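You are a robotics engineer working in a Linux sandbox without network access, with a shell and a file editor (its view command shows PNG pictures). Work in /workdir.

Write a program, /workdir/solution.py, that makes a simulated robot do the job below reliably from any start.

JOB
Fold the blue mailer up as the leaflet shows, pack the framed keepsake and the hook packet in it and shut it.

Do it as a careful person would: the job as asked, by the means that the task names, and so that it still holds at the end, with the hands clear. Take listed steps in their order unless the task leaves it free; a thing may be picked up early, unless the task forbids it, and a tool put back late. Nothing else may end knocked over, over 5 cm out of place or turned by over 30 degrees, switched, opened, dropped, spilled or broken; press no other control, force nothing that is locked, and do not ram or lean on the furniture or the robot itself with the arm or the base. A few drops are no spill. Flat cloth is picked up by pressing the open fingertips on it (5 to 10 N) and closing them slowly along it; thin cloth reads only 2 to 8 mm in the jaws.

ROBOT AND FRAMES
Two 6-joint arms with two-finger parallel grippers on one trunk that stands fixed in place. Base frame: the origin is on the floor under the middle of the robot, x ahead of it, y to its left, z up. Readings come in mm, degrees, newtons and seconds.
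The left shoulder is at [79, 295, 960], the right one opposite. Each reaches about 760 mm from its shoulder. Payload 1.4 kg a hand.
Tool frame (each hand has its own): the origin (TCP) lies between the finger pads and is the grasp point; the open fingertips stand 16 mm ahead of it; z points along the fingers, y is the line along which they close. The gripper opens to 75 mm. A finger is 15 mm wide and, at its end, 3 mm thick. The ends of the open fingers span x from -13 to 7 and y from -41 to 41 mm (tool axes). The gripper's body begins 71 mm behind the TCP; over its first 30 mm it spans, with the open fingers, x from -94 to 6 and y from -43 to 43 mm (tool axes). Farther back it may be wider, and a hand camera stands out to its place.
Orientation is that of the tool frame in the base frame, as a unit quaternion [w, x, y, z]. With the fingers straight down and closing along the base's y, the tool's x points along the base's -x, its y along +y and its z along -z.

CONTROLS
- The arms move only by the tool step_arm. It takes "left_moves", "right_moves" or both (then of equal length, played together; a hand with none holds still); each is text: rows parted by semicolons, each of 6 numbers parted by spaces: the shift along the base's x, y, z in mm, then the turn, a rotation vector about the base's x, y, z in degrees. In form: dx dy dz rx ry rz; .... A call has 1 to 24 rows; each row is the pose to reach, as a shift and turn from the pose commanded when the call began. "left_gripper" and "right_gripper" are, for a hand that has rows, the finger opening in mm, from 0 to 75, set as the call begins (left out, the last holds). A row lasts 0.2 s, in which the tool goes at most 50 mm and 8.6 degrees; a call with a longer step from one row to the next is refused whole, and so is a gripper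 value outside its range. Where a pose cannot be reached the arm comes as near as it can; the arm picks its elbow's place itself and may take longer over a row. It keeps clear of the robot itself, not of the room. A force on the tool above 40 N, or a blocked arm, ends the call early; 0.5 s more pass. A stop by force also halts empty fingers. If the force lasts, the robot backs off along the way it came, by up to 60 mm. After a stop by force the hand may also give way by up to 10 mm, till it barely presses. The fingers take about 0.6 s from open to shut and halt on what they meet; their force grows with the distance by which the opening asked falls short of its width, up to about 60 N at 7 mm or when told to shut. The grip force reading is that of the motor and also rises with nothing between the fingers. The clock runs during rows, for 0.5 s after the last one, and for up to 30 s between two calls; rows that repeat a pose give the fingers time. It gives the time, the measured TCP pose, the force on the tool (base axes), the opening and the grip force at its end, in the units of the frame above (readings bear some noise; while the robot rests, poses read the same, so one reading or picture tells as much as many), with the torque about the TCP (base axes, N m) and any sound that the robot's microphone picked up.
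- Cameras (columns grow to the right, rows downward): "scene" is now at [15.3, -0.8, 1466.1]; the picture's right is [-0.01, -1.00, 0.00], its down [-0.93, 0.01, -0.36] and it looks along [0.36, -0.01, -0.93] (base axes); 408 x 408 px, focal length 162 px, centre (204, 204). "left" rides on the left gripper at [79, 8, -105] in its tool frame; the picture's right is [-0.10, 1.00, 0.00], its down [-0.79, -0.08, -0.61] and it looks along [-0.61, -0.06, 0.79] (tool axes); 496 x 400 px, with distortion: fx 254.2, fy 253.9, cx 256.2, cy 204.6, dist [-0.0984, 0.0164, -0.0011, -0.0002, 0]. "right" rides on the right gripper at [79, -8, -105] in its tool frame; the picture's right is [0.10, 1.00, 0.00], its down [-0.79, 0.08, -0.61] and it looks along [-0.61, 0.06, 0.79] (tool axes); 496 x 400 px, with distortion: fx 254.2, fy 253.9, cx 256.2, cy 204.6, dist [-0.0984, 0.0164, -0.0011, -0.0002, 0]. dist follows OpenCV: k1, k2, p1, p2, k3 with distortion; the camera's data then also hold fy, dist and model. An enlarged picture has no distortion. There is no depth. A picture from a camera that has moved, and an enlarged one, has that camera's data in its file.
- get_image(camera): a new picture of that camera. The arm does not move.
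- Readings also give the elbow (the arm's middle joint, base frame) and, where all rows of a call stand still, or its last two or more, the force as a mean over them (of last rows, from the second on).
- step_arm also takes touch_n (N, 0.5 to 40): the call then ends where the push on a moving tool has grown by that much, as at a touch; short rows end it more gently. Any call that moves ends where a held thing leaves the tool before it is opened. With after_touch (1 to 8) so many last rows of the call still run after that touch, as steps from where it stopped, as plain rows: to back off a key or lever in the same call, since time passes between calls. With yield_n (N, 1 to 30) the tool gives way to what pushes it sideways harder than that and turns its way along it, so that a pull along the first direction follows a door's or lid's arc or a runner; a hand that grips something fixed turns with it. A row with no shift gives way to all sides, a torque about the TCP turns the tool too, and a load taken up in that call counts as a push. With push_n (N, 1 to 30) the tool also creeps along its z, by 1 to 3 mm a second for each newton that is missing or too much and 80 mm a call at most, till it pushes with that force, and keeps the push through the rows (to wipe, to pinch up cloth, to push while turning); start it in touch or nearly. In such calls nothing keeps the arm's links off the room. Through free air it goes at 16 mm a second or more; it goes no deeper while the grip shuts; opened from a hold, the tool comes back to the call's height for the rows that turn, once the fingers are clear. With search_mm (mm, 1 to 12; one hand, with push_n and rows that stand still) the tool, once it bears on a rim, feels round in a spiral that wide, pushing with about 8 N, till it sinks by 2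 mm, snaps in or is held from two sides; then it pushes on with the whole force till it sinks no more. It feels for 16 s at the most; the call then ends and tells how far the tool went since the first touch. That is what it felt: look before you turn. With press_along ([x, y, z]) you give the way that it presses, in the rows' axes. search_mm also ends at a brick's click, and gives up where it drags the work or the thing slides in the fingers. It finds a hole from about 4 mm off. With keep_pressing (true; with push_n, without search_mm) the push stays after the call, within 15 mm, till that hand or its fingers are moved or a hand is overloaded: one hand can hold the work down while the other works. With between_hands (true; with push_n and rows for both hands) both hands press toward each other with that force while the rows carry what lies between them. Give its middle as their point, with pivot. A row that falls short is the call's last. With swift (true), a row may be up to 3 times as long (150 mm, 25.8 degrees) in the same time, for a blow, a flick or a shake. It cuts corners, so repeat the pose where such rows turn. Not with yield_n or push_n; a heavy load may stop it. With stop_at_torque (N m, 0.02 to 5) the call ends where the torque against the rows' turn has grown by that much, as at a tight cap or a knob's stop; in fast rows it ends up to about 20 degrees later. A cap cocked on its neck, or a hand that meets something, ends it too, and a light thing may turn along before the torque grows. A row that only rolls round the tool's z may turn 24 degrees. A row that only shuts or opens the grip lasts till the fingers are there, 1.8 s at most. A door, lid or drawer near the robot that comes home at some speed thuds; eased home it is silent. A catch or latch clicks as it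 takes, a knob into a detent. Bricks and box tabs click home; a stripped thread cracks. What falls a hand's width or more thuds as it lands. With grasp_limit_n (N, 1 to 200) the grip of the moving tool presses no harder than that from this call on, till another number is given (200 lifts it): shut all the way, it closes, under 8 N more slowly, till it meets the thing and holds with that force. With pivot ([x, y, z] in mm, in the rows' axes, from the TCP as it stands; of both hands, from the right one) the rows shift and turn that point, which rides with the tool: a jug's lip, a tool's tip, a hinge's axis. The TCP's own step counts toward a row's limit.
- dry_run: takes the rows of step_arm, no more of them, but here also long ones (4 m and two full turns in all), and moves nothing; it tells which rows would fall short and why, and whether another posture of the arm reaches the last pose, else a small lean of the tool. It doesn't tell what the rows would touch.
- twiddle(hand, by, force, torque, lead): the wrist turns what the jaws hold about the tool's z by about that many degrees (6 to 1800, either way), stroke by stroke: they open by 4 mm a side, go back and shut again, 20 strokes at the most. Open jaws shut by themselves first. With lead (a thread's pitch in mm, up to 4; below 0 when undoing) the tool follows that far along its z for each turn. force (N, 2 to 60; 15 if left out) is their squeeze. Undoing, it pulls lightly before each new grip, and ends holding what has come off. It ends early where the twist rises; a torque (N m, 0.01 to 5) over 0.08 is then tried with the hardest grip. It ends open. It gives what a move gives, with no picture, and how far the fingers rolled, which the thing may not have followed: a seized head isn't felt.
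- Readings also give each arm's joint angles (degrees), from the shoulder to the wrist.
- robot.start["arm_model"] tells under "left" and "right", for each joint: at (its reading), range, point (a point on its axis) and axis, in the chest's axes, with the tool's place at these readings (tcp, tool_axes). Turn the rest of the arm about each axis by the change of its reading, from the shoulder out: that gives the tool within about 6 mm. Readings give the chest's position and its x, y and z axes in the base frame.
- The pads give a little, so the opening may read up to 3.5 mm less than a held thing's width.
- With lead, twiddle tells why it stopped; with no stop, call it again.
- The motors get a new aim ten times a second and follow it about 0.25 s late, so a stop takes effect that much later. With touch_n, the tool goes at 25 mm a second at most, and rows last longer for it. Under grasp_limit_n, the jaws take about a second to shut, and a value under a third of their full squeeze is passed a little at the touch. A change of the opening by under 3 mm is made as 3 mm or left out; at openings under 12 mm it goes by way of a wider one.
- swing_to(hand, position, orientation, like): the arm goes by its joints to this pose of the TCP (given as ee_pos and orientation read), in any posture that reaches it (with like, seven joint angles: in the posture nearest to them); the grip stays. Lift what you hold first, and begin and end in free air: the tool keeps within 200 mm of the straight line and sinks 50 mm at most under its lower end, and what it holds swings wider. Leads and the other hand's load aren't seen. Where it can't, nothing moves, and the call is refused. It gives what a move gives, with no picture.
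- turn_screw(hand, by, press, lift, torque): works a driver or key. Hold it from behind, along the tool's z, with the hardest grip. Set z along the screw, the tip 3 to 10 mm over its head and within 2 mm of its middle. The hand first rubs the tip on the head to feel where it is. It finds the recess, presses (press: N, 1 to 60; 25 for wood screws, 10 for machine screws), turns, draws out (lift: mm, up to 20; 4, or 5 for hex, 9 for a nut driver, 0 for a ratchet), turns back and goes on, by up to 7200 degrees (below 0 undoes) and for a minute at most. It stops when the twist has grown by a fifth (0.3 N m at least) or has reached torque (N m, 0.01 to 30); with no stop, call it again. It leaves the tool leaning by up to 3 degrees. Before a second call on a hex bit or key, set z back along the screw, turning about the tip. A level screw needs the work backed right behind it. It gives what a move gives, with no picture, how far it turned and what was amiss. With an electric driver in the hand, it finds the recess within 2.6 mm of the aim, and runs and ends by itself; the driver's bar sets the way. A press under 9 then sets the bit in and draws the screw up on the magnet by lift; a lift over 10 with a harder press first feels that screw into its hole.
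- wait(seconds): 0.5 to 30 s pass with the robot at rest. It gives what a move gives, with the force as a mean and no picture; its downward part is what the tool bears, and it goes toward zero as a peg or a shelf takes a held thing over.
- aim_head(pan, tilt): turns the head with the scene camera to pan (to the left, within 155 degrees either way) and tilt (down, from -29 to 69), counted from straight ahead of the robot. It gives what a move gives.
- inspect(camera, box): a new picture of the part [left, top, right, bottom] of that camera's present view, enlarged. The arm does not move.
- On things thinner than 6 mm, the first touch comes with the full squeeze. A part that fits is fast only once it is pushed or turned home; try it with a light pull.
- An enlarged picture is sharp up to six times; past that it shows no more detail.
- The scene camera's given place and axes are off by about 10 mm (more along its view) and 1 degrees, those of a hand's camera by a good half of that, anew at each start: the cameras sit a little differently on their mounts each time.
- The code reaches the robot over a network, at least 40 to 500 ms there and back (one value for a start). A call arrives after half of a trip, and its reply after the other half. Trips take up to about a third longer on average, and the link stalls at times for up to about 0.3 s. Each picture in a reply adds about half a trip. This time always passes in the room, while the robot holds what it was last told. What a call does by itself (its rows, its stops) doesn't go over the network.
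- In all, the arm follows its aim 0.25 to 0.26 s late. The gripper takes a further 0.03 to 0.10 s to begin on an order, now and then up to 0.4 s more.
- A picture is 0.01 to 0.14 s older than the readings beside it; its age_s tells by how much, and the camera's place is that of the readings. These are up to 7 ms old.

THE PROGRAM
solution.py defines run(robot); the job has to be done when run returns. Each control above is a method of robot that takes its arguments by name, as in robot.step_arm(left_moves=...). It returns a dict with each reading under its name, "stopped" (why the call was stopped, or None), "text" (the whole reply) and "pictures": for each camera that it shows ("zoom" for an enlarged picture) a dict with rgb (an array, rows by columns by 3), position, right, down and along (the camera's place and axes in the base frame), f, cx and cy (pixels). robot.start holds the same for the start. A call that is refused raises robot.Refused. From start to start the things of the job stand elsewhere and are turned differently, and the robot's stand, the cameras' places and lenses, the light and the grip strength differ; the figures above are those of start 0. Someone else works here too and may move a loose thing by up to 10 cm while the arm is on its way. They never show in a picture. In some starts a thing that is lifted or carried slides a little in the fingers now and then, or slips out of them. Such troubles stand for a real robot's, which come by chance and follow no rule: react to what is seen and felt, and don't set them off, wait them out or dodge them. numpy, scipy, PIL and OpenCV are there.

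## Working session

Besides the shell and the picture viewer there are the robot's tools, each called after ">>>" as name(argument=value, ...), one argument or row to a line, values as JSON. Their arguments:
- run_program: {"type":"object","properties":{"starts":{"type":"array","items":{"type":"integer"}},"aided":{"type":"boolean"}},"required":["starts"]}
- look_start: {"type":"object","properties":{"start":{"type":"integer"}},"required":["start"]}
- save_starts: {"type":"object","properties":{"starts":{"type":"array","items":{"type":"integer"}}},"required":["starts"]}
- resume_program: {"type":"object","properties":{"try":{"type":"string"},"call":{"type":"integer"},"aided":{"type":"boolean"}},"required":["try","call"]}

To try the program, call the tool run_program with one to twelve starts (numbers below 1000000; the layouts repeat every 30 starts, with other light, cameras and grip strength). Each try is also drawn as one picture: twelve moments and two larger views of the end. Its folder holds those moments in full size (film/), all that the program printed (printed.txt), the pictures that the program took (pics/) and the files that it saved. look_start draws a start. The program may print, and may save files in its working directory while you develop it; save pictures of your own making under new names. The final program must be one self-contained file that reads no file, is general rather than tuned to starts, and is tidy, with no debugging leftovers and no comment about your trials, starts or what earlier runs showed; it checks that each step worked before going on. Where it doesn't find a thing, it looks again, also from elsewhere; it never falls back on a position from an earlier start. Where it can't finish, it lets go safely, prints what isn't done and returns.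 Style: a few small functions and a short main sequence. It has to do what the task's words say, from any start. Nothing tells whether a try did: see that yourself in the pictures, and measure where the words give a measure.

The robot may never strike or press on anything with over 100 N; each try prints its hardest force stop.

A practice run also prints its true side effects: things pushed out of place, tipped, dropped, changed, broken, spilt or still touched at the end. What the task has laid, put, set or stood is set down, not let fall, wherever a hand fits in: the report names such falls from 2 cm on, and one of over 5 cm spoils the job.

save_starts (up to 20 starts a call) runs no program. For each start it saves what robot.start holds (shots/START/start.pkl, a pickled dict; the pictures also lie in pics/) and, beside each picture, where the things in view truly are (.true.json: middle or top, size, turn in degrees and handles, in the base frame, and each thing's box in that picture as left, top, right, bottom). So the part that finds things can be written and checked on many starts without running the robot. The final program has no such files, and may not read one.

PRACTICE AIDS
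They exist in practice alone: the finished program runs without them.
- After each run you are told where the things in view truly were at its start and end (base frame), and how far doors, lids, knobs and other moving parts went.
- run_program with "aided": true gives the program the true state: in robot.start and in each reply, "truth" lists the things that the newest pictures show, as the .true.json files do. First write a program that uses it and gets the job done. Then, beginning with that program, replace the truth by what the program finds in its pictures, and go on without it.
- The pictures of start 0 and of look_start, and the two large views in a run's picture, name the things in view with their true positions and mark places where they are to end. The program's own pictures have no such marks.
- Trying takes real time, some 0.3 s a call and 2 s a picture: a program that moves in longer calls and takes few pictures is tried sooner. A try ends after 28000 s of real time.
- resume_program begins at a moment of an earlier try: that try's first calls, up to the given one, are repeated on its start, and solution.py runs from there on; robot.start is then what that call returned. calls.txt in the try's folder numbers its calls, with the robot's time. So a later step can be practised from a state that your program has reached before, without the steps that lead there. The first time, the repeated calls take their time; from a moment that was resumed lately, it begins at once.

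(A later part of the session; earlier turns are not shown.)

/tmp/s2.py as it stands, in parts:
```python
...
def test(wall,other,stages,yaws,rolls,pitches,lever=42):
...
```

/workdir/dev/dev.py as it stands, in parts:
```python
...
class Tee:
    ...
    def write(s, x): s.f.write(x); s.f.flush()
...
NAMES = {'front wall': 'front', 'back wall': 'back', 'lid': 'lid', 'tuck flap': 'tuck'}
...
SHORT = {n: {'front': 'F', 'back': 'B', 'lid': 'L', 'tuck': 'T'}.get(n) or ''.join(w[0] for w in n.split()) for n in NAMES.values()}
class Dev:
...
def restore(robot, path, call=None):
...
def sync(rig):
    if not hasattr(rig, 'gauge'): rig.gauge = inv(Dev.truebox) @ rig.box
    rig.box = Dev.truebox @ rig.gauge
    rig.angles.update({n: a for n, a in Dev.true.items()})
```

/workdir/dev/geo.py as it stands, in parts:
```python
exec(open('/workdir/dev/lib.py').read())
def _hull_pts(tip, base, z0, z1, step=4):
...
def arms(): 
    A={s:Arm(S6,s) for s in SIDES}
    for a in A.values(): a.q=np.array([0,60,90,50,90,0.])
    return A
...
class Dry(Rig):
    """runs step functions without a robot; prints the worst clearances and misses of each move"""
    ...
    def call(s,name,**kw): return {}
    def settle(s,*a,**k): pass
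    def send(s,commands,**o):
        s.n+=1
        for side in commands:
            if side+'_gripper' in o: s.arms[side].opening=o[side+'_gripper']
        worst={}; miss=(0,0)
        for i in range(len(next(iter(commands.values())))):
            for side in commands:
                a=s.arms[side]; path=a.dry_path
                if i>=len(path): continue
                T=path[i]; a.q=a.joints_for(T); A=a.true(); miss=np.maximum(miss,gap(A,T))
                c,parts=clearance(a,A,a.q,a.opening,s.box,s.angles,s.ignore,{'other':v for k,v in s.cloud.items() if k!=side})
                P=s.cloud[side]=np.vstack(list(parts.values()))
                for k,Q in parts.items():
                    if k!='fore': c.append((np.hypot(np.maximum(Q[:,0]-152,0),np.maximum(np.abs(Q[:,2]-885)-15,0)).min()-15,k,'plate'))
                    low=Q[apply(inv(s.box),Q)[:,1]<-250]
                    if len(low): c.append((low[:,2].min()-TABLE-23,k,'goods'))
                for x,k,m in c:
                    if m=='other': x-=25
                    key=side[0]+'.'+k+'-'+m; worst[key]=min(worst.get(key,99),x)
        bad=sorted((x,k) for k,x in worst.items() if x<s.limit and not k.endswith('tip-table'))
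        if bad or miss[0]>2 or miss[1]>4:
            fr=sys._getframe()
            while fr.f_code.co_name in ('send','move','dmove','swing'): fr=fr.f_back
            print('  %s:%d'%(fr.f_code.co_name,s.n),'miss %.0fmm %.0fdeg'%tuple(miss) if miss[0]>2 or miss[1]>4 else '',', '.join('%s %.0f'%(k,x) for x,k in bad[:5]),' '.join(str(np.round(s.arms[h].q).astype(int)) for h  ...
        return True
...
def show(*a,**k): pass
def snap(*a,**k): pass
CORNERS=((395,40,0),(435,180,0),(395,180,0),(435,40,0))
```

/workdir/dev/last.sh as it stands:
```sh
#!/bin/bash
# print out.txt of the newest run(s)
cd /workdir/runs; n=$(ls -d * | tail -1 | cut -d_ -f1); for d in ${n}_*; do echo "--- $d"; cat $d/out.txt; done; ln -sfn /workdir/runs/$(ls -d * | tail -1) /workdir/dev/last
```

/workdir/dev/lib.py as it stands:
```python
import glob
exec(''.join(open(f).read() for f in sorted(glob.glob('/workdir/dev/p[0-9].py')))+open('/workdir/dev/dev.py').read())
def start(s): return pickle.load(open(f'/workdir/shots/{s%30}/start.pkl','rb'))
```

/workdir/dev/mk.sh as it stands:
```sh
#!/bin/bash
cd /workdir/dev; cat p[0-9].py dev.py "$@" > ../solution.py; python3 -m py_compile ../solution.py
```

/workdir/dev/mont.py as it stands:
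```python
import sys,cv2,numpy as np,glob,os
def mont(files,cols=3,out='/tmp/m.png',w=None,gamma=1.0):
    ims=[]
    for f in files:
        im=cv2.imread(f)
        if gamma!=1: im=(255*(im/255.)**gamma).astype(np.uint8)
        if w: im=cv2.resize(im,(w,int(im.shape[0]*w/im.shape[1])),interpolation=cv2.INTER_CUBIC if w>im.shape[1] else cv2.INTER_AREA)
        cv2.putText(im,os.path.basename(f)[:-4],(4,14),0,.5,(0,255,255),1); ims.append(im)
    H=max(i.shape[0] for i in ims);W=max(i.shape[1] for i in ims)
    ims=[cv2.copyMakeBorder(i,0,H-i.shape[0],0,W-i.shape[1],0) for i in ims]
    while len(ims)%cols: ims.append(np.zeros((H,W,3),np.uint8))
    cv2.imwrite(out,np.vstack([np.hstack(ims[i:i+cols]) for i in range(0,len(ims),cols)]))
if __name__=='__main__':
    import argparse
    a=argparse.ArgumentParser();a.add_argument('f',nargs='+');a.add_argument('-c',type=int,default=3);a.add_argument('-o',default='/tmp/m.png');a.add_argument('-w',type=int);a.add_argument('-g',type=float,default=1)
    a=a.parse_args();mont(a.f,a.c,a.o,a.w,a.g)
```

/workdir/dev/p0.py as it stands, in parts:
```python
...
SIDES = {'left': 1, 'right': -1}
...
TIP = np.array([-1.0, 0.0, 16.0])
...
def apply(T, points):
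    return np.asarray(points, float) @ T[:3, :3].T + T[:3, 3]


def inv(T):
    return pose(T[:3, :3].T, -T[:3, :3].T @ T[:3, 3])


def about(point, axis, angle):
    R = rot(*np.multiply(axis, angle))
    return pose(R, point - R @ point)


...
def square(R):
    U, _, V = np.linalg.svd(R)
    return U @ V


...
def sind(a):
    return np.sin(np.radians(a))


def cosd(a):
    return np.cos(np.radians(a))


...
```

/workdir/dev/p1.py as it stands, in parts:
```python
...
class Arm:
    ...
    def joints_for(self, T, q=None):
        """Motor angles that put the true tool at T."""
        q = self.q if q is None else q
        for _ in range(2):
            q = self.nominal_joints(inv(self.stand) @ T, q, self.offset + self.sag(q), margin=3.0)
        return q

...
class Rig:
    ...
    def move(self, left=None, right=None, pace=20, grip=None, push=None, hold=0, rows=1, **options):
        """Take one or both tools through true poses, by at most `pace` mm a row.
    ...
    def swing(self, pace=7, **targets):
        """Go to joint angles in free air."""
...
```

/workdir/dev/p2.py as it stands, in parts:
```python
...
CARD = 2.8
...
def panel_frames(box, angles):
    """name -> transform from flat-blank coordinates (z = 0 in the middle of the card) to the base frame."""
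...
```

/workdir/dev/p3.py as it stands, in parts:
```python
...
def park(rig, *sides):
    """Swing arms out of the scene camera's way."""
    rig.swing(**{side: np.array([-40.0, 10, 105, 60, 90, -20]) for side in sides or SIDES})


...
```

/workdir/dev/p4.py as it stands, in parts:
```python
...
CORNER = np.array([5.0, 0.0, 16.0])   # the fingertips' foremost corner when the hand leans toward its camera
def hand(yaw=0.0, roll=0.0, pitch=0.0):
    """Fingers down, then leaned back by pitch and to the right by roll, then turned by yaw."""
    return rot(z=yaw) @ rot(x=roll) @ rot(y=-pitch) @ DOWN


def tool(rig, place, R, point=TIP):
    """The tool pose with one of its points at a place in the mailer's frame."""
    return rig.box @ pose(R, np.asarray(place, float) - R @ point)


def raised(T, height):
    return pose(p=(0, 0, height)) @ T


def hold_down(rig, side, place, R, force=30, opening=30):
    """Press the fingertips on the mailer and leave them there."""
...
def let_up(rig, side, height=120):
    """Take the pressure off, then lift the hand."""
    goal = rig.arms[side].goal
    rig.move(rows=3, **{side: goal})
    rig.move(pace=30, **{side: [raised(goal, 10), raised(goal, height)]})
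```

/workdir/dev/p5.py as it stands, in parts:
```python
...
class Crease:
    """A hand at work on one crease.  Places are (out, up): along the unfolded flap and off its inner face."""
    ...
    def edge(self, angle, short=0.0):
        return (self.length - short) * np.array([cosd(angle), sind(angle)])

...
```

```bash
cd /workdir/dev; sed -i '/^test(/d' /tmp/s2.py; cat >> /tmp/s2.py <<'EOF'
test('front',{'left back ear':87},[0,45,90,140],[-80]*4,[-20,-10,8,22],[35,45,45,42])
test('front',{'left back ear':87},[0,45,90,140],[-60]*4,[-5,5,25,32],[40,45,40,30])
test('back',{},[0,45,90,140],[0,0,0,0],[45,48,45,33],[0,22,36,40])
EOF
python3 /tmp/s2.py
```

```text
front {'left back ear': 87}
   0 [-72. 142.  17.] contact r54 d31 n-4 miss 0 marg 13 tip-lr 21
   30 [-50. 140.  20.] contact r49 d41 n1 miss 0 marg 10 tip-lr 21
   60 [-32. 128.  23.] contact r43 d49 n-0 miss 0 marg 13 
   90 [-22. 108.  24.] contact r22 d41 n-3 miss 0 marg 20 tip-lbe 17, finger-lbe 21
   105 [-22.  97.  24.] contact r22 d43 n-3 miss 0 marg 24 tip-lbe 14, finger-lbe 14
   120 [-24.  86.  24.] contact r22 d45 n-3 miss 0 marg 27 finger-lbe 12, tip-lbe 15, body-lw 20, body-L 20
   135 [-29.  76.  23.] contact r22 d46 n-5 miss 0 marg 29 finger-lbe 13, body-lw 15, body-L 16, tip-lbe 22
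   148 [-35.  69.  22.] contact r14 d34 n-5 miss 0 marg 30 finger-lbe 16, body-L 18, body-lw 18, finger-F 21, tip-F 21
front {'left back ear': 87}
   0 [-72. 142.  17.] contact r53 d39 n7 miss 0 marg 37 tip-lr 22
   30 [-50. 140.  20.] contact r46 d50 n5 miss 0 marg 37 tip-lr 20
   60 [-32. 128.  23.] contact r49 d44 n-1 miss 0 marg 41 
   90 [-22. 108.  24.] contact r22 d45 n-3 miss 0 marg 40 body-lw 7, tip-lbe 12, finger-lbe 15
   105 [-22.  97.  24.] contact r22 d46 n-4 miss 0 marg 37 body-lw -16, tip-lbe 4, finger-lbe 6, finger-lw 20
   120 [-24.  86.  24.] contact r22 d47 n-5 miss 0 marg 34 body-lw -25, finger-lbe 6, tip-lbe 9, body-L 14, finger-lw 17
   135 [-29.  76.  23.] contact r16 d34 n-5 miss 0 marg 31 body-lw -23, body-L 4, finger-lbe 9, finger-L 17, finger-lw 17
   148 [-35.  69.  22.] contact r16 d35 n-3 miss 0 marg 32 body-lw -12, body-L -5, finger-lbe 13, tip-F 20, finger-L 21
back {}
   0 [ 71. 142.  17.] contact r43 d53 n2 miss 0 marg 3 tip-lr 21
   30 [ 49. 140.  20.] contact r37 d57 n1 miss 0 marg 39 
   60 [ 31. 128.  22.] contact r16 d46 n-0 miss 0 marg 37 
   90 [ 22. 108.  23.] contact r15 d48 n-3 miss 0 marg 37 
   105 [21. 97. 23.] contact r15 d49 n-4 miss 0 marg 40 
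   120 [23. 86. 23.] contact r23 d38 n-6 miss 0 marg 42 
   135 [28. 76. 22.] contact r23 d39 n-5 miss 0 marg 44 
   148 [34. 69. 21.] contact r23 d40 n-4 miss 0 marg 46 
```

```bash
cd /workdir/dev; cat > p6.py <<'EOF'

# ---------------------------------------------------------------- folding

OTHER = {'left': 'right', 'right': 'left'}


def aside(rig, side):
    """A tool pose well clear of the mailer, beside it."""
    s = SIDES[side]
    return tool(rig, (-10, 240 * s, 170), hand(0, -s * 25, 15))


def hold_floor(rig, side):
    hold_down(rig, side, (-12, 36 * SIDES[side]), hand(0, 0, 22), 25, 60)


def stand_back(rig, side):
    let_up(rig, side)
    rig.move(pace=40, **{side: aside(rig, side)})


def push_ear(rig, side, wall, peak):
    """Sweep an ear round with the shut fingers, far enough past square that it stays square."""
    s, t, name = SIDES[side], 1 if wall == 'back' else -1, f'{side} {wall} ear'
    postures = {'front': [(-80, -20, 35), (-80, -10, 45), (-80, 8, 45), (-80, 22, 42)],
                'back': [(-8, 45, 6), (0, 48, 22), (0, 45, 36), (0, 33, 40)]}[wall]

    def at(angle, behind=4, outward=0, up=0):
        place = apply(panel_frames(np.eye(4), {**rig.angles, name: angle})[name], (t * 78, s * 142, -behind))
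        yaw, roll, pitch = (np.interp(angle, [0, 45, 90, 140], column) for column in zip(*postures))
        return tool(rig, place + (0, s * outward, up), hand(s * yaw, -s * roll, pitch))

    first = min(rig.angles.get(name, 0), 70) - 8
    rig.move(grip={side: 0}, pace=40, **{side: [aside(rig, side), at(first, 22, 70, 80)]})
    rig.move(**{side: [at(first, 22, 50, 15), at(first, 18)]})
    load = panel_frames(rig.box, {**rig.angles, name: peak})[name][:3, 2]
    rig.move(pace=10, push={side: 1.3 * load}, **{side: [at(a) for a in np.linspace(first, peak, 9)]})
    rig.call('wait', seconds=8); show(rig, 'held', side)
    rig.move(**{side: [at(a) for a in (115, 85, 60)] + [at(60, 15, 40, 80)]})


def grab_front(rig):
    """Pinch the standing front wall with the left hand."""
    crease = Crease(rig, 'left', 'front', 38, 60, flip=True)
    angle = rig.angles['front']
    grasp = crease.tool(crease.edge(angle, 22), angle - 90, 15)
    crease.move([aside(rig, 'left'), raised(grasp, 90), raised(grasp, 32)], 36, pace=40, grasp_limit_n=200)
    rig.settle('left', within=2)
    crease.move(grasp, pace=12)
    crease.move(grasp, 0, hold=3)
    return inv(rig.box) @ grasp


def let_go_front(rig):
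    rig.move(grip={'left': 30}, hold=2)
    rig.move(left=[raised(rig.arms['left'].goal, 90), aside(rig, 'left')], pace=30)


def rolled(rig, edge, angle):
    """The mailer's pose when it is tipped sideways about the line v = edge."""
    return rig.box @ about(np.array([0, edge, 0.0]), (-np.sign(edge), 0, 0), angle)


def jaws(rig, side, place, lean, finger=0.0, u=-6, pitch=22):
    """The tool pose, leaning outward, with a point between the fingertips at a place (outward, up) beside the floor."""
    s = SIDES[side]
    return tool(rig, (u, s * place[0], place[1]), hand(0, -s * lean, pitch), TIP + (0, s * finger, 0))


def roll_side(rig, side):
    """Raise an outer wall, roll the inner wall over the ears and squeeze until its tabs are in their slots."""
    def go(way, opening=None, **options):
        rig.move(grip=None if opening is None else {side: opening}, **{side: way}, **options)

    go([aside(rig, side), jaws(rig, side, (262, 70), 45)], 0, pace=40, grasp_limit_n=200)
    go([jaws(rig, side, (245, 20), 45), jaws(rig, side, (210, 16), 45)])
    go([jaws(rig, side, (105 + 104 * cosd(a), 104 * sind(a)), 45 + a / 7) for a in (20, 35, 50, 65, 80)], pace=12)
    for opening in (20, 40, 60):
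        go(jaws(rig, side, (120, 101), 57, -opening / 2), opening, rows=2)
    for height, lean, opening in ((46, 57, 60), (46, 40, 60), (46, 20, 57), (42, 8, 48), (34, 0, 38), (24, 0, 27), (17, 0, 18)):
        go(jaws(rig, side, (104, height), lean, opening / 2), opening, pace=10, rows=3)
    go(jaws(rig, side, (100, 15), 0), 0, hold=5)
    go(jaws(rig, side, (100, 15), 0), 26, hold=2)
    go([jaws(rig, side, (100, 85), 0), aside(rig, side)])
EOF
cat > /tmp/t4.py <<'EOF'
exec(open('/workdir/dev/geo.py').read())
for b in CORNERS[:2]:
  rig=Dry(b,{'front':82,'back':84},limit=8); print(b)
  for side in ('right','left'):
    o=OTHER[side]; rig.ignore=('floor',); hold_floor(rig,o)
    for wall in ('back','front'):
        E=f'{side} {wall} ear'; print(' ',E); rig.ignore=(); 
        _m=rig.move; cnt=[0]
        def mv(*a,**k):
            cnt[0]+=1
            if cnt[0]==3: rig.ignore=(E,); rig.angles[E]=90
            if cnt[0]==4: rig.angles[E]=85
            return _m(*a,**k)
        rig.move=mv; push_ear(rig,side,wall,146); del rig.move
    rig.ignore=('floor',); stand_back(rig,o)
  for side in ('right','left'):
    o=OTHER[side]; rig.ignore=('floor',); hold_floor(rig,o); rig.ignore=tuple(f'{side} {n}' for n in ('front ear','back ear'));roll_side(rig,side); stand_back(rig,o)
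EOF
python3 /tmp/t4.py
cat > e20.py <<'EOF'
def main(robot):
    rig=restore(robot,'024_start6',130); sync(rig)
    rig.angles={'front':82,'back':84}
    for side in ('right','left'):
        o=OTHER[side]; Dev.trace=()
        hold_floor(rig,o)
        for wall in ('back','front'): push_ear(rig,side,wall,146); show(rig,'after')
        stand_back(rig,o)
    park(rig); snap(rig,'s0'); sync(rig); print('checkpoint',Dev.n)
    g=grab_front(rig)
    for e in (-103,103):
        rig.move(left=[rolled(rig,e,a)@g for a in (15,30,45)],push={'left':(0,0,-2)})
        rig.call('wait',seconds=5); show(rig,'held','left')
        rig.move(left=[rolled(rig,e,a)@g for a in (30,15,0)])
    let_go_front(rig); show(rig); sync(rig); print('checkpoint',Dev.n)
    hold_floor(rig,'left'); Dev.trace=('right',); roll_side(rig,'right'); Dev.trace=(); stand_back(rig,'left'); park(rig); snap(rig,'s1');print(Dev.n)
EOF
./mk.sh e20.py
```

```text
(395, 40, 0)
  right back ear
  right front ear
  mv:10  r.wrist-rw 7 
  left back ear
  left front ear
  mv:24  l.wrist-lw 3 
  go:33  r.tip-goods -4, r.finger-goods 5 
  go:39  r.tip-other 7 
  go:40  r.tip-other 0, r.finger-other 2 
  go:41  r.finger-other -1, r.wrist-other -0, r.tip-other 3 
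  go:42  r.wrist-other -17, r.finger-other -2, r.body-other 5, r.motor-other 6 
  go:43  r.wrist-other -21, r.finger-other 4 
  go:44  r.wrist-other -20 
  go:45  r.wrist-other -13 
  go:46  r.wrist-other -13 
  go:47  r.wrist-other -16, r.body-other 4 
  let_up:48  l.tip-floor -55 
  go:61  l.tip-other 7 
  go:62  l.tip-other 0, l.finger-other 2 
  go:63  l.finger-other -1, l.wrist-other 1, l.tip-other 3, l.body-other 6 
  go:64  l.wrist-other -15, l.finger-other -2, l.motor-other 0, l.body-other 2 
  go:65  l.wrist-other -18, l.motor-other 3, l.finger-other 4, l.body-other 5 
  go:66  l.wrist-other -17 
  go:67  l.wrist-other -10 
  go:68  l.wrist-other -10 
  go:69  l.wrist-other -12, l.body-other -0 
  let_up:70  r.tip-floor -55 
(435, 180, 0)
  right back ear
  right front ear
  hold_down:15 miss 0mm 7deg  [ 53  83  14  66 107  50]
  left back ear
  mv:18 miss 0mm 12deg  [-24  71  29  85  48 -27]
  mv:19 miss 0mm 11deg  [-16  85  22  85  47 -26]
  left front ear
  mv:24  l.wrist-lw 7 
  let_up:27 miss 0mm 7deg  [ 53  71  14  73 107  49]
  go:33  r.tip-goods -4, r.finger-goods 5 
  go:39  r.tip-other 7 
  go:40  r.tip-other 0, r.finger-other 2 
  go:41  r.finger-other -1, r.tip-other 3 
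  go:42  r.wrist-other -11, r.finger-other -2 
  go:43  r.wrist-other -13, r.finger-other 4 
  go:44  r.wrist-other -11 
  go:45  r.wrist-other -3 
  go:46  r.wrist-other -3 
  go:47  r.wrist-other -4 
  let_up:48  l.tip-floor -55 
  hold_down:51 miss 0mm 7deg  [ 53  83  14  66 107  50]
  go:62  l.tip-other 2, l.finger-other 3 
  go:63  l.finger-other 0, l.tip-other 5 
  go:64  l.wrist-other -9, l.finger-other -1, l.motor-other 0, l.body-other 7 
  go:65  l.wrist-other -8, l.motor-other 2, l.finger-other 5 
  go:66  l.wrist-other -1, l.motor-other 8 
  go:67  l.wrist-other 7 
  go:68  l.wrist-other 7 
  go:69  l.body-other 1, l.wrist-other 6 
  let_up:70  r.tip-floor -51 
  let_up:71 miss 0mm 7deg  [ 53  71  14  73 107  49]
```

```bash
cd /workdir/dev; python3 - <<'EOF'
s=open('p6.py').read()
s=s.replace("    hold_down(rig, side, (-12, 36 * SIDES[side]), hand(0, 0, 22), 25, 60)","    hold_down(rig, side, (-10, 32 * SIDES[side]), hand(-80 * SIDES[side], 0, 33), 25, 52)")
open('p6.py','w').write(s)
s=open('geo.py').read().replace("[:,1]<-250","[:,1]<-290"); open('geo.py','w').write(s)
EOF
python3 /tmp/t4.py; ./mk.sh e20.py
```

```text
(395, 40, 0)
  hold_down:1  l.finger-F 7 
  hold_down:2  l.finger-F -0 
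  hold_down:3  l.finger-F -0 
  right back ear
  right front ear
  mv:10  r.wrist-rw 7 
  let_up:12  l.finger-F -0 
  let_up:13  l.finger-F 6 
  hold_down:15  r.finger-F 7 
  hold_down:16  r.finger-F -0 
  hold_down:17  r.finger-F -0 
  left back ear
  left front ear
  mv:24  l.wrist-lw 3 
  let_up:26  r.finger-F -0 
  let_up:27  r.finger-F 6 
  hold_down:29  l.finger-F 7 
  hold_down:30  l.finger-F -0 
  hold_down:31  l.finger-F -0 
  go:41  r.finger-other 4 
  go:42  r.body-other 6 
  let_up:48  l.tip-floor -46, l.finger-F -0 
  let_up:49  l.finger-F 6 
  hold_down:51  r.finger-F 7 
  hold_down:52  r.finger-F -0 
  hold_down:53  r.finger-F -0 
  go:63  l.finger-other 4 
  go:64  l.body-other 6 
  let_up:70  r.tip-floor -46, r.finger-F -0 
  let_up:71  r.finger-F 6 
(435, 180, 0)
  hold_down:1  l.finger-F 7 
  hold_down:2  l.finger-F -0 
  hold_down:3  l.finger-F -0 
  right back ear
  right front ear
  let_up:12  l.finger-F -0 
  let_up:13  l.finger-F 6 
  hold_down:15  r.finger-F 7 
  hold_down:16  r.finger-F -0 
  hold_down:17  r.finger-F -0 
  left back ear
  mv:18 miss 0mm 12deg  [-24  71  29  85  48 -27]
  mv:19 miss 0mm 11deg  [-16  85  22  85  47 -26]
  left front ear
  mv:24  l.wrist-lw 7 
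  let_up:26  r.finger-F -0 
  let_up:27  r.finger-F 6 
  hold_down:29  l.finger-F 7 
  hold_down:30  l.finger-F -0 
  hold_down:31  l.finger-F -0 
  go:41  r.finger-other 4 
  go:42  r.body-other 6 
  let_up:48  l.tip-floor -46, l.finger-F -0 
  let_up:49  l.finger-F 6 
  hold_down:51  r.finger-F 7 
  hold_down:52  r.finger-F -0 
  hold_down:53  r.finger-F -0 
  go:63  l.finger-other 4 
  go:64  l.body-other 6 
  let_up:70  r.tip-floor -46, r.finger-F -0 
  let_up:71  r.finger-F 6 
```

```bash
cd /workdir/dev; sed -i 's/(-10, 32 \* SIDES\[side\]), hand(-80 \* SIDES\[side\], 0, 33), 25, 52)/(-2, 34 * SIDES[side]), hand(-88 * SIDES[side], 0, 33), 25, 44)/; s/(-80, 22, 42)/(-80, 17, 44)/' p6.py; python3 /tmp/t4.py | grep -v ear; ./mk.sh e20.py
```

```text
(395, 40, 0)
  let_up:48  l.tip-floor -42 
  let_up:70  r.tip-floor -42 
(435, 180, 0)
  hold_down:1  l.wrist-T 3 
  hold_down:2  l.wrist-L -2, l.wrist-T 3, l.wrist-lw 5 
  hold_down:3  l.wrist-L -2, l.wrist-T 3, l.wrist-lw 5 
  let_up:12  l.wrist-L -2, l.wrist-T 3, l.wrist-lw 5 
  let_up:13  l.wrist-T 3, l.wrist-L 8 
  mv:18 miss 0mm 12deg  [-24  71  29  85  48 -27]
  mv:19 miss 0mm 11deg  [-16  85  22  85  47 -26]
  hold_down:29  l.wrist-T 3 
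  hold_down:30  l.wrist-L -2, l.wrist-T 3, l.wrist-lw 5 
  hold_down:31  l.wrist-L -2, l.wrist-T 3, l.wrist-lw 5 
  let_up:48  l.tip-floor -42, l.wrist-L -2, l.wrist-T 3, l.wrist-lw 5 
  let_up:49  l.wrist-T 3, l.wrist-L 8 
  let_up:70  r.tip-floor -42 
```

>>> resume_program(
  try="024_start6",
  call=130,
  aided=true,
)

```text
start 6: the program ran to its end; ended at 462 s after 82 calls; force stops 0; side effects: none; picture: runs/027_start6/film.png
truly, at the start (base frame, mm): blue mailer middle [372.0, 51.0, 741.0], turned -91.0 degrees; framed keepsake middle [372.0, -333.0, 754.0], turned 138.0 degrees; blue mailer inside top [376.0, 51.0, 743.0], turned -91.0 degrees; hook packet middle [447.0, -260.0, 754.0], turned 129.0 degrees; goods board middle [404.0, -302.0, 743.0], turned 134.0 degrees; blue mailer right inner wall middle [369.0, -150.0, 741.0], turned to 0.0 degrees (shut 90.0, open 0.0); blue mailer front wall middle [280.0, 52.0, 741.0], turned to 0.0 degrees (shut 90.0, open 0.0); blue mailer right wall top middle [370.0, -117.0, 741.0], turned to 0.0 degrees (shut 90.0, open 0.0); blue mailer left front ear middle [283.0, 179.0, 741.0], turned to -0.0 degrees (shut 90.0, open 0.0); blue mailer right outer wall middle [370.0, -83.0, 741.0], turned to 0.0 degrees (shut 90.0, open 0.0); blue mailer right front ear middle [280.0, -75.0, 741.0], turned to -0.0 degrees (shut 90.0, open 0.0); blue mailer left outer wall middle [373.0, 185.0, 741.0], turned to 0.0 degrees (shut 90.0, open 0.0); blue mailer right back ear middle [461.0, -78.0, 741.0], turned to 0.0 degrees (shut 90.0, open 0.0); blue mailer left wall top middle [374.0, 219.0, 741.0], turned to 0.0 degrees (shut 90.0, open 0.0); blue mailer back wall middle [464.0, 50.0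, 741.0], turned to -0.0 degrees (shut 90.0, open 0.0); blue mailer left inner wall middle [374.0, 252.0, 741.0], turned to 0.0 degrees (shut 90.0, open 0.0)
truly, at the end (base frame, mm): blue mailer middle [392.0, 66.0, 741.0], turned -93.0 degrees; framed keepsake middle [372.0, -333.0, 754.0], turned 138.0 degrees; blue mailer inside top [396.0, 66.0, 743.0], turned -93.0 degrees; hook packet middle [447.0, -260.0, 754.0], turned 129.0 degrees; goods board middle [405.0, -302.0, 743.0], turned 134.0 degrees; blue mailer left inner wall middle [403.0, 260.0, 779.0], turned to 1.1 degrees (shut 90.0, open 0.0); blue mailer left wall top middle [401.0, 229.0, 766.0], turned to 1.0 degrees (shut 90.0, open 0.0); blue mailer left outer wall middle [400.0, 198.0, 753.0], turned to 22.1 degrees (shut 90.0, open 0.0); blue mailer left front ear middle [350.0, 167.0, 779.0], turned to 93.2 degrees (shut 90.0, open 0.0); blue mailer left back ear middle [447.0, 167.0, 779.0], turned to 82.7 degrees (shut 90.0, open 0.0); blue mailer left lid wing middle [511.0, 174.0, 852.0], turned to 0.7 degrees (shut 90.0, open 0.0)
truly, parts that move: blue mailer right inner wall turns from 90 (shut) to 0 (open) degrees: 0 at the start, 0 to 100.2 on the way, 55 at the end; blue mailer front wall turns from 90 (shut) to 0 (open) degrees: 0 at the start, 0 to 93.4 on the way, 66.8 at the end; blue mailer right wall top turns from 90 (shut) to 0 (open) degrees: 0 at the start, -3.1 to 42.4 on the way, 11.6 at the end; blue mailer left front ear turns from 90 (shut) to 0 (open) degrees: -0 at the start, -0.7 to 158.4 on the way, 93.2 at the end; blue mailer right outer wall turns from 90 (shut) to 0 (open) degrees: 0 at the start, 0 to 100 on the way, 55.8 at the end; blue mailer right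 front ear turns from 90 (shut) to 0 (open) degrees: -0 at the start, -1.1 to 120 on the way, 72.7 at the end; blue mailer left outer wall turns from 90 (shut) to 0 (open) degrees: 0 at the start, 0 to 45.1 on the way, 22.1 at the end; blue mailer right back ear turns from 90 (shut) to 0 (open) degrees: 0 at the start, -1.7 to 147.2 on the way, 86.9 at the end
```

```bash
cd /workdir/dev; ./last.sh | cut -c1-220
```

```text
--- 027_start6
   STOP 131 stopped in row 24 (left hand): the arm was blocked (forearm on something outside); the commanded pose is now the measured one
   NOTE 135 the left forearm leant on something, up to 6 N
#141 held | F=82 B=72 lbe=-6 rbe=147 | r [ 40.2 -62.   26.3] e[3.6 5.4 5.7] F[-3 -4  3] o0 p[1 1 0]
#142 after | F=82 B=72 lbe=-6 rbe=87
#147 held | d(9 9 0) F=90 B=73 lbe=-6 rfe=98 rbe=87 | r [-58.4 -89.8  14.1] e[-21.2 -22.4  -7.4] F[ -4 -12   8] o0 p[-1  1  0]
#148 after | d(9 9 0) F=83 B=73 lbe=-6 rfe=56 rbe=87
#161 held | d(9 8 0) F=83 B=76 lbe=141 rfe=56 rbe=87 | l [41.4 69.2 23. ] e[4.8 1.8 2.4] F[-3  2  4] o0 p[ 1 -1  0]
#162 after | d(9 8 0) F=83 B=76 lbe=83 rfe=56 rbe=87
#167 held | d(9 8 0) F=76 B=76 lfe=158 lbe=83 rfe=56 rbe=87 | l [-38.3  71.6  19.7] e[-1.1  4.2 -1.7] F[0 2 3] o0 p[-1 -1  0]
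#168 after | d(9 8 0) F=76 B=76 lfe=94 lbe=83 rfe=56 rbe=87
checkpoint 173
#180 held | d(2 -30 1) tilt 43 z 72 F=76 B=76 lfe=94 lbe=83 rfe=72 rbe=86 ro=44 | l [-69.9 -37.4 125.2] e[ 0.9 -1.8  1.4] F[-4  8  2] o2 p[ 0  0 -2]
#183 held | d(2 27 0) tilt 45 z 74 F=76 B=76 lfe=93 lbe=83 lo=45 rfe=56 rbe=86 ro=21 | l [-69.4  80.   79.5] e[ 1.5 -1.1  1.3] F[-2 -4  5] o2 p[ 0  0 -2]
#186  | d(2 -3 0) F=76 B=76 lfe=93 lbe=83 lo=22 rfe=56? rbe=86 ro=21?
checkpoint 186
#192 . | F=76 B=76 lfe=93 lbe=83 lo=22 rfe=56? rbe=86 ro=21? | r [ -13.1 -262.3   65.1] e[-7.1 -0.3 -4.9] F[0 0 3] o0
#193 . | F=76 B=76 lfe=93 lbe=83 lo=22 rfe=56 rbe=86 ro=21 | r [  -9.9 -209.8   16.7] e[-3.9  0.2  0.7] F[ 1 -1  3] o0
#194 . | F=67 B=76 lfe=93 lbe=83 lo=22 rfe=82 rbe=86 ro=73 rr=6 ri=5 | r [  -8.4 -127.4   97.1] e[-2.4 -4.4 -5.3] F[-4 -3  2] o0
#195 . | F=67 B=76 lfe=93 lbe=83 lo=22 rfe=84 rbe=86 ro=78 rr=6 ri=5 | r [  -7.4 -126.3   90.1] e[-1.4 -0.8 -2.5] F[0 0 4] o20
#196 . | F=67 B=76 lfe=93 lbe=83 lo=22 rfe=85 rbe=87 ro=79 rr=6 ri=5 | r [  -7.6 -130.6   81.9] e[-1.6  0.3 -2.3] F[0 1 4] o40
#197 . | F=67 B=76 lfe=93 lbe=83 lo=22 rfe=85 rbe=87 ro=79 rr=5 ri=5 | r [  -7.5 -136.4   73.4] e[-1.5 -0.  -2.4] F[1 1 3] o60
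#198 . | F=68 B=75 lfe=93 lbe=83 lo=22 rfe=105 rbe=117 ro=96 rr=18 ri=12 | r [ -5.1 -95.4  67.4] e[ 0.9 -7.7 -3.7] F[-4 -6  4] o60
#199 . | F=68 B=72 lfe=93 lbe=83 lo=22 rfe=117 rbe=128 ro=99 rr=42 ri=12 | r [ -5.  -86.8  62.5] e[ 1.  -5.8 -2.8] F[ 0 -5 -2] o60
#200 . | F=69 B=69 lfe=93 lbe=83 lo=22 rfe=120 rbe=126 ro=100 rr=38 ri=40 | r [ -3.3 -81.9  61.3] e[ 2.7 -4.7  5.5] F[-5 -7  4] o57
#201 . | F=68 B=68 lfe=93 lbe=83 lo=22 rfe=119 rbe=122 ro=100 rr=30 ri=59 | r [ -2.6 -78.4  61.4] e[ 3.4  1.9 16. ] F[-5 -7  9] o48
#202 . | F=68 B=68 lfe=93 lbe=83 lo=22 rfe=116 rbe=120 ro=99 rr=24 ri=69 | r [ -2.1 -75.   62.9] e[ 3.9 10.  28.9] F[-5 -8 14] o38
#203 . | F=67 B=67 lfe=93 lbe=83 lo=22 rfe=112 rbe=114 ro=99 rr=5 ri=92 | r [ -1.1 -79.   62. ] e[ 4.9 11.5 38. ] F[-4 -2 22] o31
#204 . | F=66 B=66 lfe=93 lbe=83 lo=22 rfe=111 rbe=112 ro=99 rr=-3 ri=100 | r [ -0.9 -81.2  62.1] e[ 5.1 13.8 45.1] F[-6 -4 24] o28
#205 . | F=66 B=66 lfe=93 lbe=83 lo=22 rfe=111 rbe=111 ro=99 rr=-3 ri=100 | r [ -0.4 -82.2  62.1] e[ 5.6 17.8 47.1] F[-8 -4 24] o27
#206 . | F=66 B=67 lfe=93 lbe=83 lo=22 rfe=113 rbe=114 ro=99 rr=6 ri=91 | r [ -0.4 -81.4  62.2] e[ 5.6 18.6 47.2] F[-7 -4 24] o28
#207 . | F=67 B=65 lfe=93 lbe=83 lo=22 rfe=73 rbe=87 ro=56 rr=6? ri=55 | r [  -9.  -240.2  166.5] e[ 1.  -0.2 -3.5] F[ 0  0 -3] o26
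212
real 279 s
```

```bash
cd /workdir/dev; cat > /tmp/l1.py <<'EOF'
exec(open('/workdir/dev/lib.py').read())
L=pickle.load(open(sys.argv[1],'rb')); a,b=int(sys.argv[2]),int(sys.argv[3])
for n,name,kw,r,arms in L:
    if a<=n<=b and r.get('truth'):
        T={t['name'].replace('blue mailer ',''):t for t in r['truth']}
        m=T.get('blue mailer')
        print(n,name,m and (m['centre'],m['yaw']+90,m['tilt']),' '.join('%s=%.1f'%(SHORT[NAMES[k]],t['now']) for k,t in T.items() if k in NAMES))
EOF
python3 /tmp/l1.py last/log.pkl 131 148; python3 mont.py last/s1.png last/film/0[0-3]* -c 3 -w 500 -g 0.7; ls last/film
```

```text
131 step_arm ([380.0, 61.0, 742.0], -3.0, 0) B=82.3 L=0.0 rw=0.6 F=82.2 lw=0.8 lbe=-5.7 lo=0.6 lfe=-0.7 lr=1.1 rbe=-1.7 T=0.5 ri=-0.0
132 swing_to ([380.0, 61.0, 741.0], -3.0, 0) B=82.3 L=0.0 rw=0.6 F=82.2 lw=0.8 lbe=-5.7 lo=0.6 lfe=-0.7 lr=1.1 rbe=-1.7 T=0.5 ri=-0.0
133 swing_to ([380.0, 61.0, 741.0], -3.0, 0) B=82.3 L=0.0 rw=0.6 F=82.2 lw=0.8 lbe=-5.7 lo=0.6 lfe=-0.7 lr=1.1 rbe=-1.7 T=0.5 ri=-0.0
134 wait ([380.0, 61.0, 741.0], -3.0, 0) B=82.3 L=0.0 rw=0.6 F=82.2 lw=0.8 lbe=-5.7 lo=0.6 lfe=-0.7 lr=1.1 rbe=-1.7 T=0.5 ri=-0.0
135 step_arm ([380.0, 61.0, 741.0], -3.0, 0) F=82.2 B=80.3 lo=0.6 rw=0.6 lfe=-0.7 lbe=-5.7 lr=1.1 L=0.0 rbe=-1.7 lw=0.8 li=1.2 ri=-0.0
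136 step_arm ([380.0, 61.0, 741.0], -3.0, 0) F=82.2 B=80.3 lo=0.6 rw=0.6 lfe=-0.7 lbe=-5.7 lr=1.1 L=0.0 rbe=-1.7 lw=0.8 li=1.2 ri=-0.0
137 step_arm ([380.0, 60.0, 741.0], -3.0, 0) F=82.2 B=80.3 lo=0.6 lfe=-0.7 rw=0.6 lbe=-5.7 rbe=-1.7 lr=1.1 ri=-0.0 L=0.0 rr=-0.0 lw=0.8
138 step_arm ([380.0, 60.0, 741.0], -3.0, 0) rbe=-1.7 F=82.2 B=80.3 lo=0.6 ro=0.0 rr=-0.0 rw=0.6 lfe=-0.7 ri=-0.0 lbe=-5.7 lr=1.1 L=0.0
139 step_arm ([380.0, 60.0, 741.0], -3.0, 0) rbe=91.3 ro=0.0 rr=-0.0 F=82.2 rfe=-1.1 B=80.7 lo=0.6 ri=-0.0 lfe=-0.7 rw=0.6 lbe=-5.7 lr=1.1
140 step_arm ([380.0, 60.0, 741.0], -3.0, 0) rbe=147.2 F=82.2 ro=0.0 B=72.5 lo=0.6 lfe=-0.7 rr=-0.0 rfe=-1.1 lbe=-5.7 rw=0.6 lr=1.1 L=-0.1
141 wait ([380.0, 60.0, 741.0], -3.0, 0) rbe=147.0 F=82.2 ro=0.0 B=72.5 lo=0.6 lfe=-0.7 rr=-0.0 rfe=-1.1 lbe=-5.7 rw=0.6 lr=1.1 L=-0.1
142 step_arm ([380.0, 60.0, 741.0], -3.0, 0) F=82.2 B=72.5 lo=0.6 rw=0.6 lfe=-0.7 rbe=86.9 rr=-0.0 lbe=-5.7 ri=-0.0 ro=0.0 lr=1.1 rfe=-1.1
143 step_arm ([380.0, 60.0, 741.0], -3.0, 0) F=82.2 B=72.5 lo=0.6 lfe=-0.7 lbe=-5.7 rfe=-1.1 lr=1.1 ri=-0.0 L=-0.1 rr=-0.0 rbe=86.9 li=1.2
144 step_arm ([380.0, 60.0, 741.0], -3.0, 0) rfe=-1.1 F=82.2 B=72.5 lo=0.6 rr=-0.0 lfe=-0.7 ro=0.0 ri=-0.0 lbe=-5.7 lr=1.1 L=-0.1 rbe=86.9
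145 step_arm ([388.0, 69.0, 741.0], -3.0, 0) rfe=39.6 ro=-0.0 F=93.4 rr=0.3 B=72.6 lo=0.2 ri=0.0 lfe=-0.7 rbe=86.9 lbe=-5.7 lr=1.1 L=-0.1
146 step_arm ([389.0, 70.0, 741.0], -3.0, 0) rfe=97.5 F=90.0 ro=0.0 rr=0.3 B=72.6 lo=0.2 lfe=-0.7 ri=0.0 rbe=86.9 lbe=-5.7 lr=1.0 L=-0.1
147 wait ([389.0, 70.0, 741.0], -3.0, 0) rfe=97.5 F=90.0 ro=0.0 rr=0.3 B=72.6 lo=0.2 lfe=-0.7 ri=0.0 rbe=86.9 lbe=-5.7 lr=1.0 L=-0.1
148 step_arm ([389.0, 70.0, 741.0], -3.0, 0) F=83.0 B=72.6 lo=0.2 lfe=-0.7 rfe=55.8 lbe=-5.7 ri=0.0 rr=0.3 lr=1.0 ro=0.0 rbe=86.9 L=-0.1
00_239s.png
01_256s.png
02_274s.png
03_288s.png
04_304s.png
05_324s.png
06_361s.png
07_381s.png
08_404s.png
09_425s.png
10_448s.png
11_462s.png
```

View /tmp/m.png

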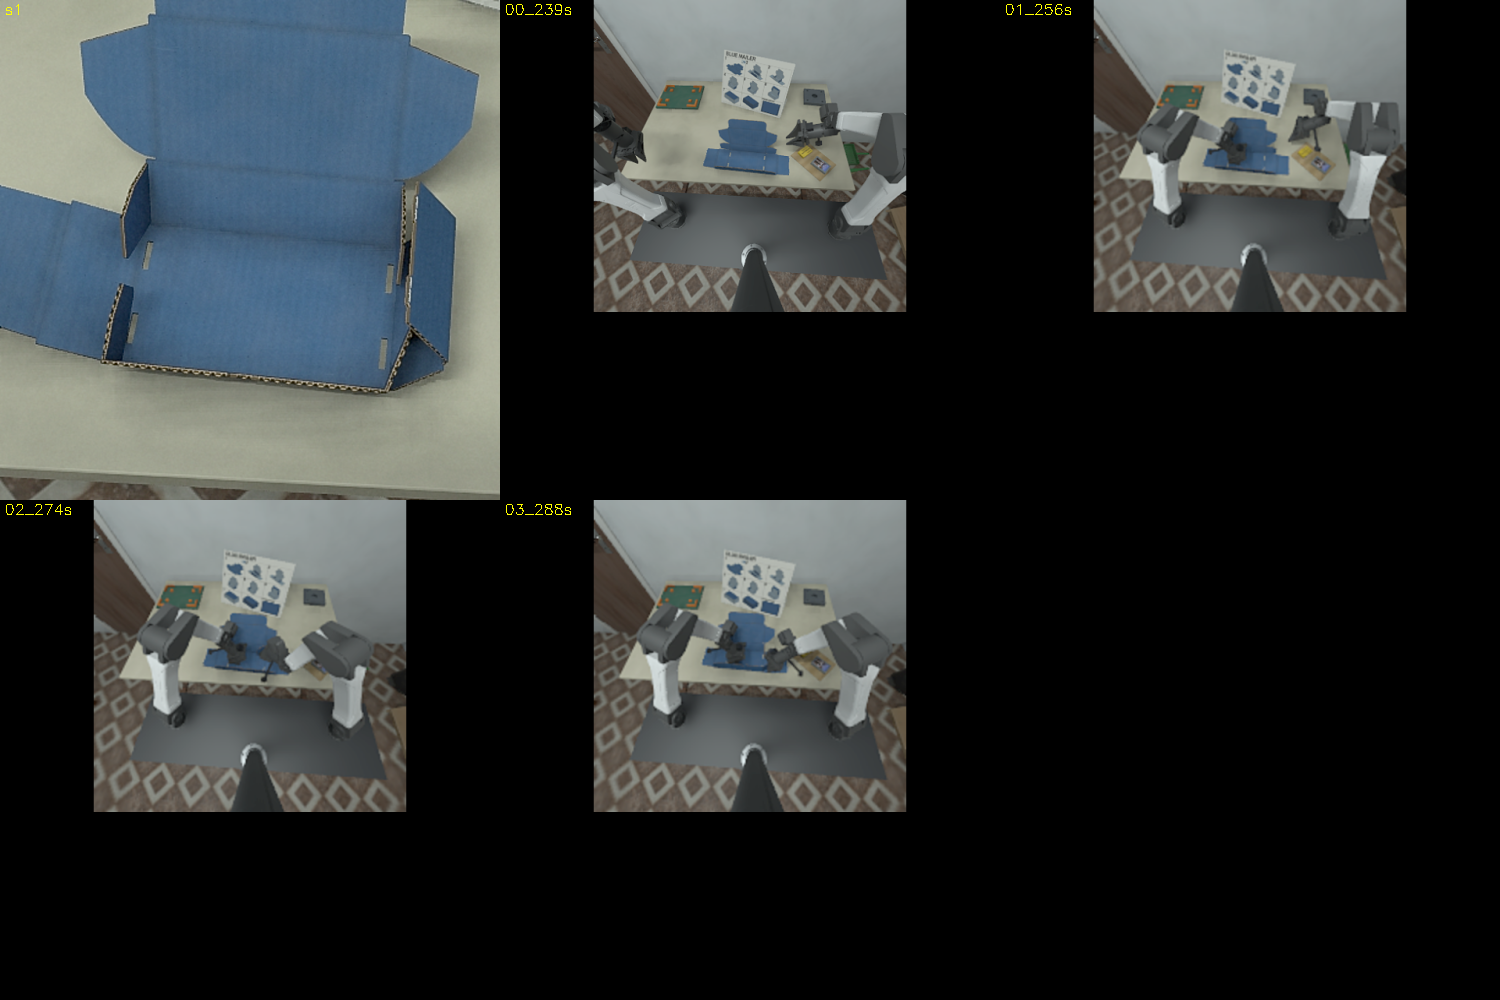

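```bash
cd /workdir/dev; python3 - <<'EOF'
s=open('p6.py').read()
s=s.replace('''def hold_floor(rig, side):
    hold_down(rig, side, (-2, 34 * SIDES[side]), hand(-88 * SIDES[side], 0, 33), 25, 44)
''','''def come(rig, *sides):
    """Swing hands to their places beside the mailer."""
    rig.swing(**{side: rig.arms[side].joints_for(aside(rig, side), READY) for side in sides})


def hold_floor(rig, side):
    come(rig, side)
    hold_down(rig, side, (8, 34 * SIDES[side]), hand(-68 * SIDES[side], 0, 32), 25, 40)
''')
s=s.replace("OTHER = {","READY = np.array([0, 60, 90, 50, 90, 0.0])\nOTHER = {")
s=s.replace("[(-80, -20, 35), (-80, -10, 45), (-80, 8, 45), (-80, 17, 44)]","[(-75, -38, 35), (-80, -20, 52), (-80, 8, 48), (-80, 17, 44)]")
s=s.replace("    rig.move(grip={side: 0}, pace=40, **{side: [aside(rig, side), at(first, 22, 70, 80)]})","    come(rig, side)\n    rig.move(grip={side: 0}, pace=40, **{side: at(first, 22, 70, 80)})")
i=s.index('def roll_side')
s=s[:i]+'''def square_wall(rig, side, wall):
    """Nudge a wall that has sagged outward back upright."""
    s, t = SIDES[side], 1 if wall == 'back' else -1
    R = {'front': hand(-75 * s, 30 * s, 35), 'back': hand(-5 * s, -50 * s, 3)}[wall]

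    def at(out, v=86, z=42):
        return tool(rig, (t * (63 + out), s * v, z), R, CORNER if wall == 'back' else TIP)

    come(rig, side)
    rig.move(grip={side: 0}, pace=30, **{side: [at(45, 180, 130), at(35, 120, 65), at(30)]})
    rig.move(pace=8, push={side: -t * rig.box[:3, 0]}, hold=2, **{side: at(1)}); show(rig, 'nudged', side)
    rig.move(pace=30, **{side: [at(25), at(35, 120, 65), at(45, 180, 130)]})


def on_chain(outer, bend, reach=48):
    """A point (outward, up) on the outside of the inner wall, with the outer wall and both top creases at these angles."""
    legs = ((61.1, outer), (6.7, outer + bend), (reach, outer + 2 * bend), (-2, outer + 2 * bend + 90))
    return np.array([103.2, CARD / 2]) + sum(length * np.array([cosd(a), sind(a)]) for length, a in legs)


def roll_side(rig, side):
    """Raise an outer wall, roll the inner wall over the ears and squeeze until its tabs are in their slots."""
    def go(way, opening=None, **options):
        rig.move(grip=None if opening is None else {side: opening}, **{side: way}, **options)

    come(rig, side)
    go(jaws(rig, side, (262, 70), 45), 0, pace=40, grasp_limit_n=200)
    go([jaws(rig, side, (250, 22), 45), jaws(rig, side, (217, 18), 45)])
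    go([jaws(rig, side, on_chain(a, bend), 45 + a / 5, -2) for a, bend in ((22, 0), (36, 2), (50, 4), (62, 8), (72, 14))], pace=12)
    for opening in (20, 40, 62):
        go(jaws(rig, side, on_chain(72, 14), 60, -opening / 2 - 2), opening, rows=2)
    for outer, bend, height in ((80, 24, 50), (85, 35, 48), (88, 47, 46), (90, 58, 40), (90, 70, 29), (90, 80, 19)):
        lower = np.array([105 + height * cosd(outer), height])
        out, down = lower - on_chain(outer, bend)
        opening = np.hypot(out, down)
        go(jaws(rig, side, lower, np.degrees(np.arctan2(-down, out)), opening / 2), opening, pace=10, rows=3)
    go(jaws(rig, side, (100, 15), 0), 0, hold=5)
    go(jaws(rig, side, (100, 15), 0), 26, hold=2)
    go([jaws(rig, side, (100, 85), 0), aside(rig, side)])
'''
open('p6.py','w').write(s)
s=open('/tmp/t4.py').read().replace("hold_floor(rig,o); rig.ignore=tuple","hold_floor(rig,o); print(' nudge'); [square_wall(rig,side,w) for w in ('back','front')]; print(' roll'); rig.ignore=tuple").replace("cnt[0]==3","cnt[0]==3")
open('/tmp/t4.py','w').write(s)
EOF
python3 /tmp/t4.py | grep -v "ear$"; sed -i '/^test(/d' /tmp/s2.py; echo "test('front',{'left back ear':87},[0,45,90,140],[-75,-80,-80,-80],[-38,-20,8,17],[35,52,48,44])" >> /tmp/s2.py; python3 /tmp/s2.py
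```

```text
(395, 40, 0)
  hold_down:3  l.finger-L 8 
  hold_down:4  l.finger-L 8 
  mv:12  r.motor-plate -15, r.wrist-plate -14 
  mv:13  r.motor-plate -14, r.wrist-plate -13, r.cam-goods -3 
  mv:14  r.cam-goods 5 
  let_up:15  l.finger-L 8 
  hold_down:20  r.finger-L 8 
  hold_down:21  r.finger-L 8 
  mv:29 miss 0mm 12deg l.motor-plate -4, l.wrist-plate 4 [ 34  18 172 -54  91 -53]
  mv:30 miss 0mm 5deg l.wrist-plate -6, l.motor-plate -2 [ 15  33 120  18  44 -54]
  let_up:32  r.finger-L 8 
  hold_down:37  l.finger-L 8 
  hold_down:38  l.finger-L 8 
 nudge
  square_wall:41  r.body-rw -19, r.tip-B -16, r.finger-rw -13, r.tip-rbe -5, r.tip-rw -3 
  square_wall:45  r.tip-F -17, r.tip-rfe -4 
 roll
  go:57  r.finger-other -5, r.body-other 7 
  go:58  r.finger-other -2, r.body-other 0 
  go:59  r.body-other 3 
  let_up:63  l.tip-floor -52, l.finger-L 8 
  hold_down:68  r.finger-L 8 
  hold_down:69  r.finger-L 8 
 nudge
  square_wall:72  l.body-lw -19, l.tip-B -16, l.finger-lw -13, l.tip-lbe -5, l.tip-lw -3 
  square_wall:76  l.tip-F -17, l.tip-lfe -4 
 roll
  go:88  l.finger-other -5, l.body-other 7 
  go:89  l.finger-other -2, l.body-other 0 
  go:90  l.body-other 3 
  let_up:94  r.tip-floor -52, r.finger-L 8 
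(435, 180, 0)
  hold_down:3  l.finger-L 8 
  hold_down:4  l.finger-L 8 
  mv:13  r.cam-goods -3 
  mv:14  r.cam-goods 5 
  let_up:15  l.finger-L 8 
  hold_down:20  r.finger-L 8 
  hold_down:21  r.finger-L 8 
  mv:23 miss 0mm 12deg  [-24  71  29  85  48 -27]
  mv:24 miss 0mm 11deg  [-16  85  22  85  47 -26]
  let_up:32  r.finger-L 8 
  hold_down:37  l.finger-L 8 
  hold_down:38  l.finger-L 8 
 nudge
  square_wall:41  r.body-rw -19, r.tip-B -16, r.finger-rw -13, r.tip-rbe -5, r.tip-rw -3 
  square_wall:42  r.body-rw 6 
  square_wall:45  r.tip-F -17, r.tip-rfe -4 
 roll
  go:57  r.finger-other -5, r.body-other 7 
  go:58  r.finger-other -2, r.body-other 0 
  go:59  r.body-other 3 
  let_up:63  l.tip-floor -52, l.finger-L 8 
  hold_down:68  r.finger-L 8 
  hold_down:69  r.finger-L 8 
 nudge
  square_wall:71 miss 0mm 17deg l.body-lw 8 [-11  84  21  85  41 -18]
  square_wall:72  l.body-lw -19, l.tip-B -16, l.finger-lw -13, l.tip-lbe -5, l.tip-lw -3 
  square_wall:73 miss 0mm 17deg l.body-lw 4 [-22  71  24  85  42 -19]
  square_wall:76  l.tip-F -17, l.tip-lfe -4 
 roll
  go:88  l.finger-other -5, l.body-other 7 
  go:89  l.finger-other -2, l.body-other 0 
  go:90  l.body-other 3 
  let_up:94  r.tip-floor -52, r.finger-L 8 
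front {'left back ear': 87}
   0 [-72. 142.  17.] contact r15 d50 n-5 miss 4 marg 19 tip-lr 21
   30 [-50. 140.  20.] contact r23 d39 n-4 miss 0 marg 4 tip-lr 20
   60 [-32. 128.  23.] contact r22 d43 n-3 miss 0 marg 5 cam-table 21
   90 [-22. 108.  24.] contact r23 d41 n-3 miss 0 marg 18 tip-lbe 18
   105 [-22.  97.  24.] contact r23 d43 n-3 miss 0 marg 22 tip-lbe 15, finger-lbe 16
   120 [-24.  86.  24.] contact r23 d44 n-4 miss 0 marg 25 finger-lbe 14, tip-lbe 16
   135 [-29.  76.  23.] contact r23 d46 n-4 miss 0 marg 28 finger-lbe 16
   148 [-35.  69.  22.] contact r23 d47 n-5 miss 0 marg 30 finger-F 18, tip-F 19, finger-lbe 20
```

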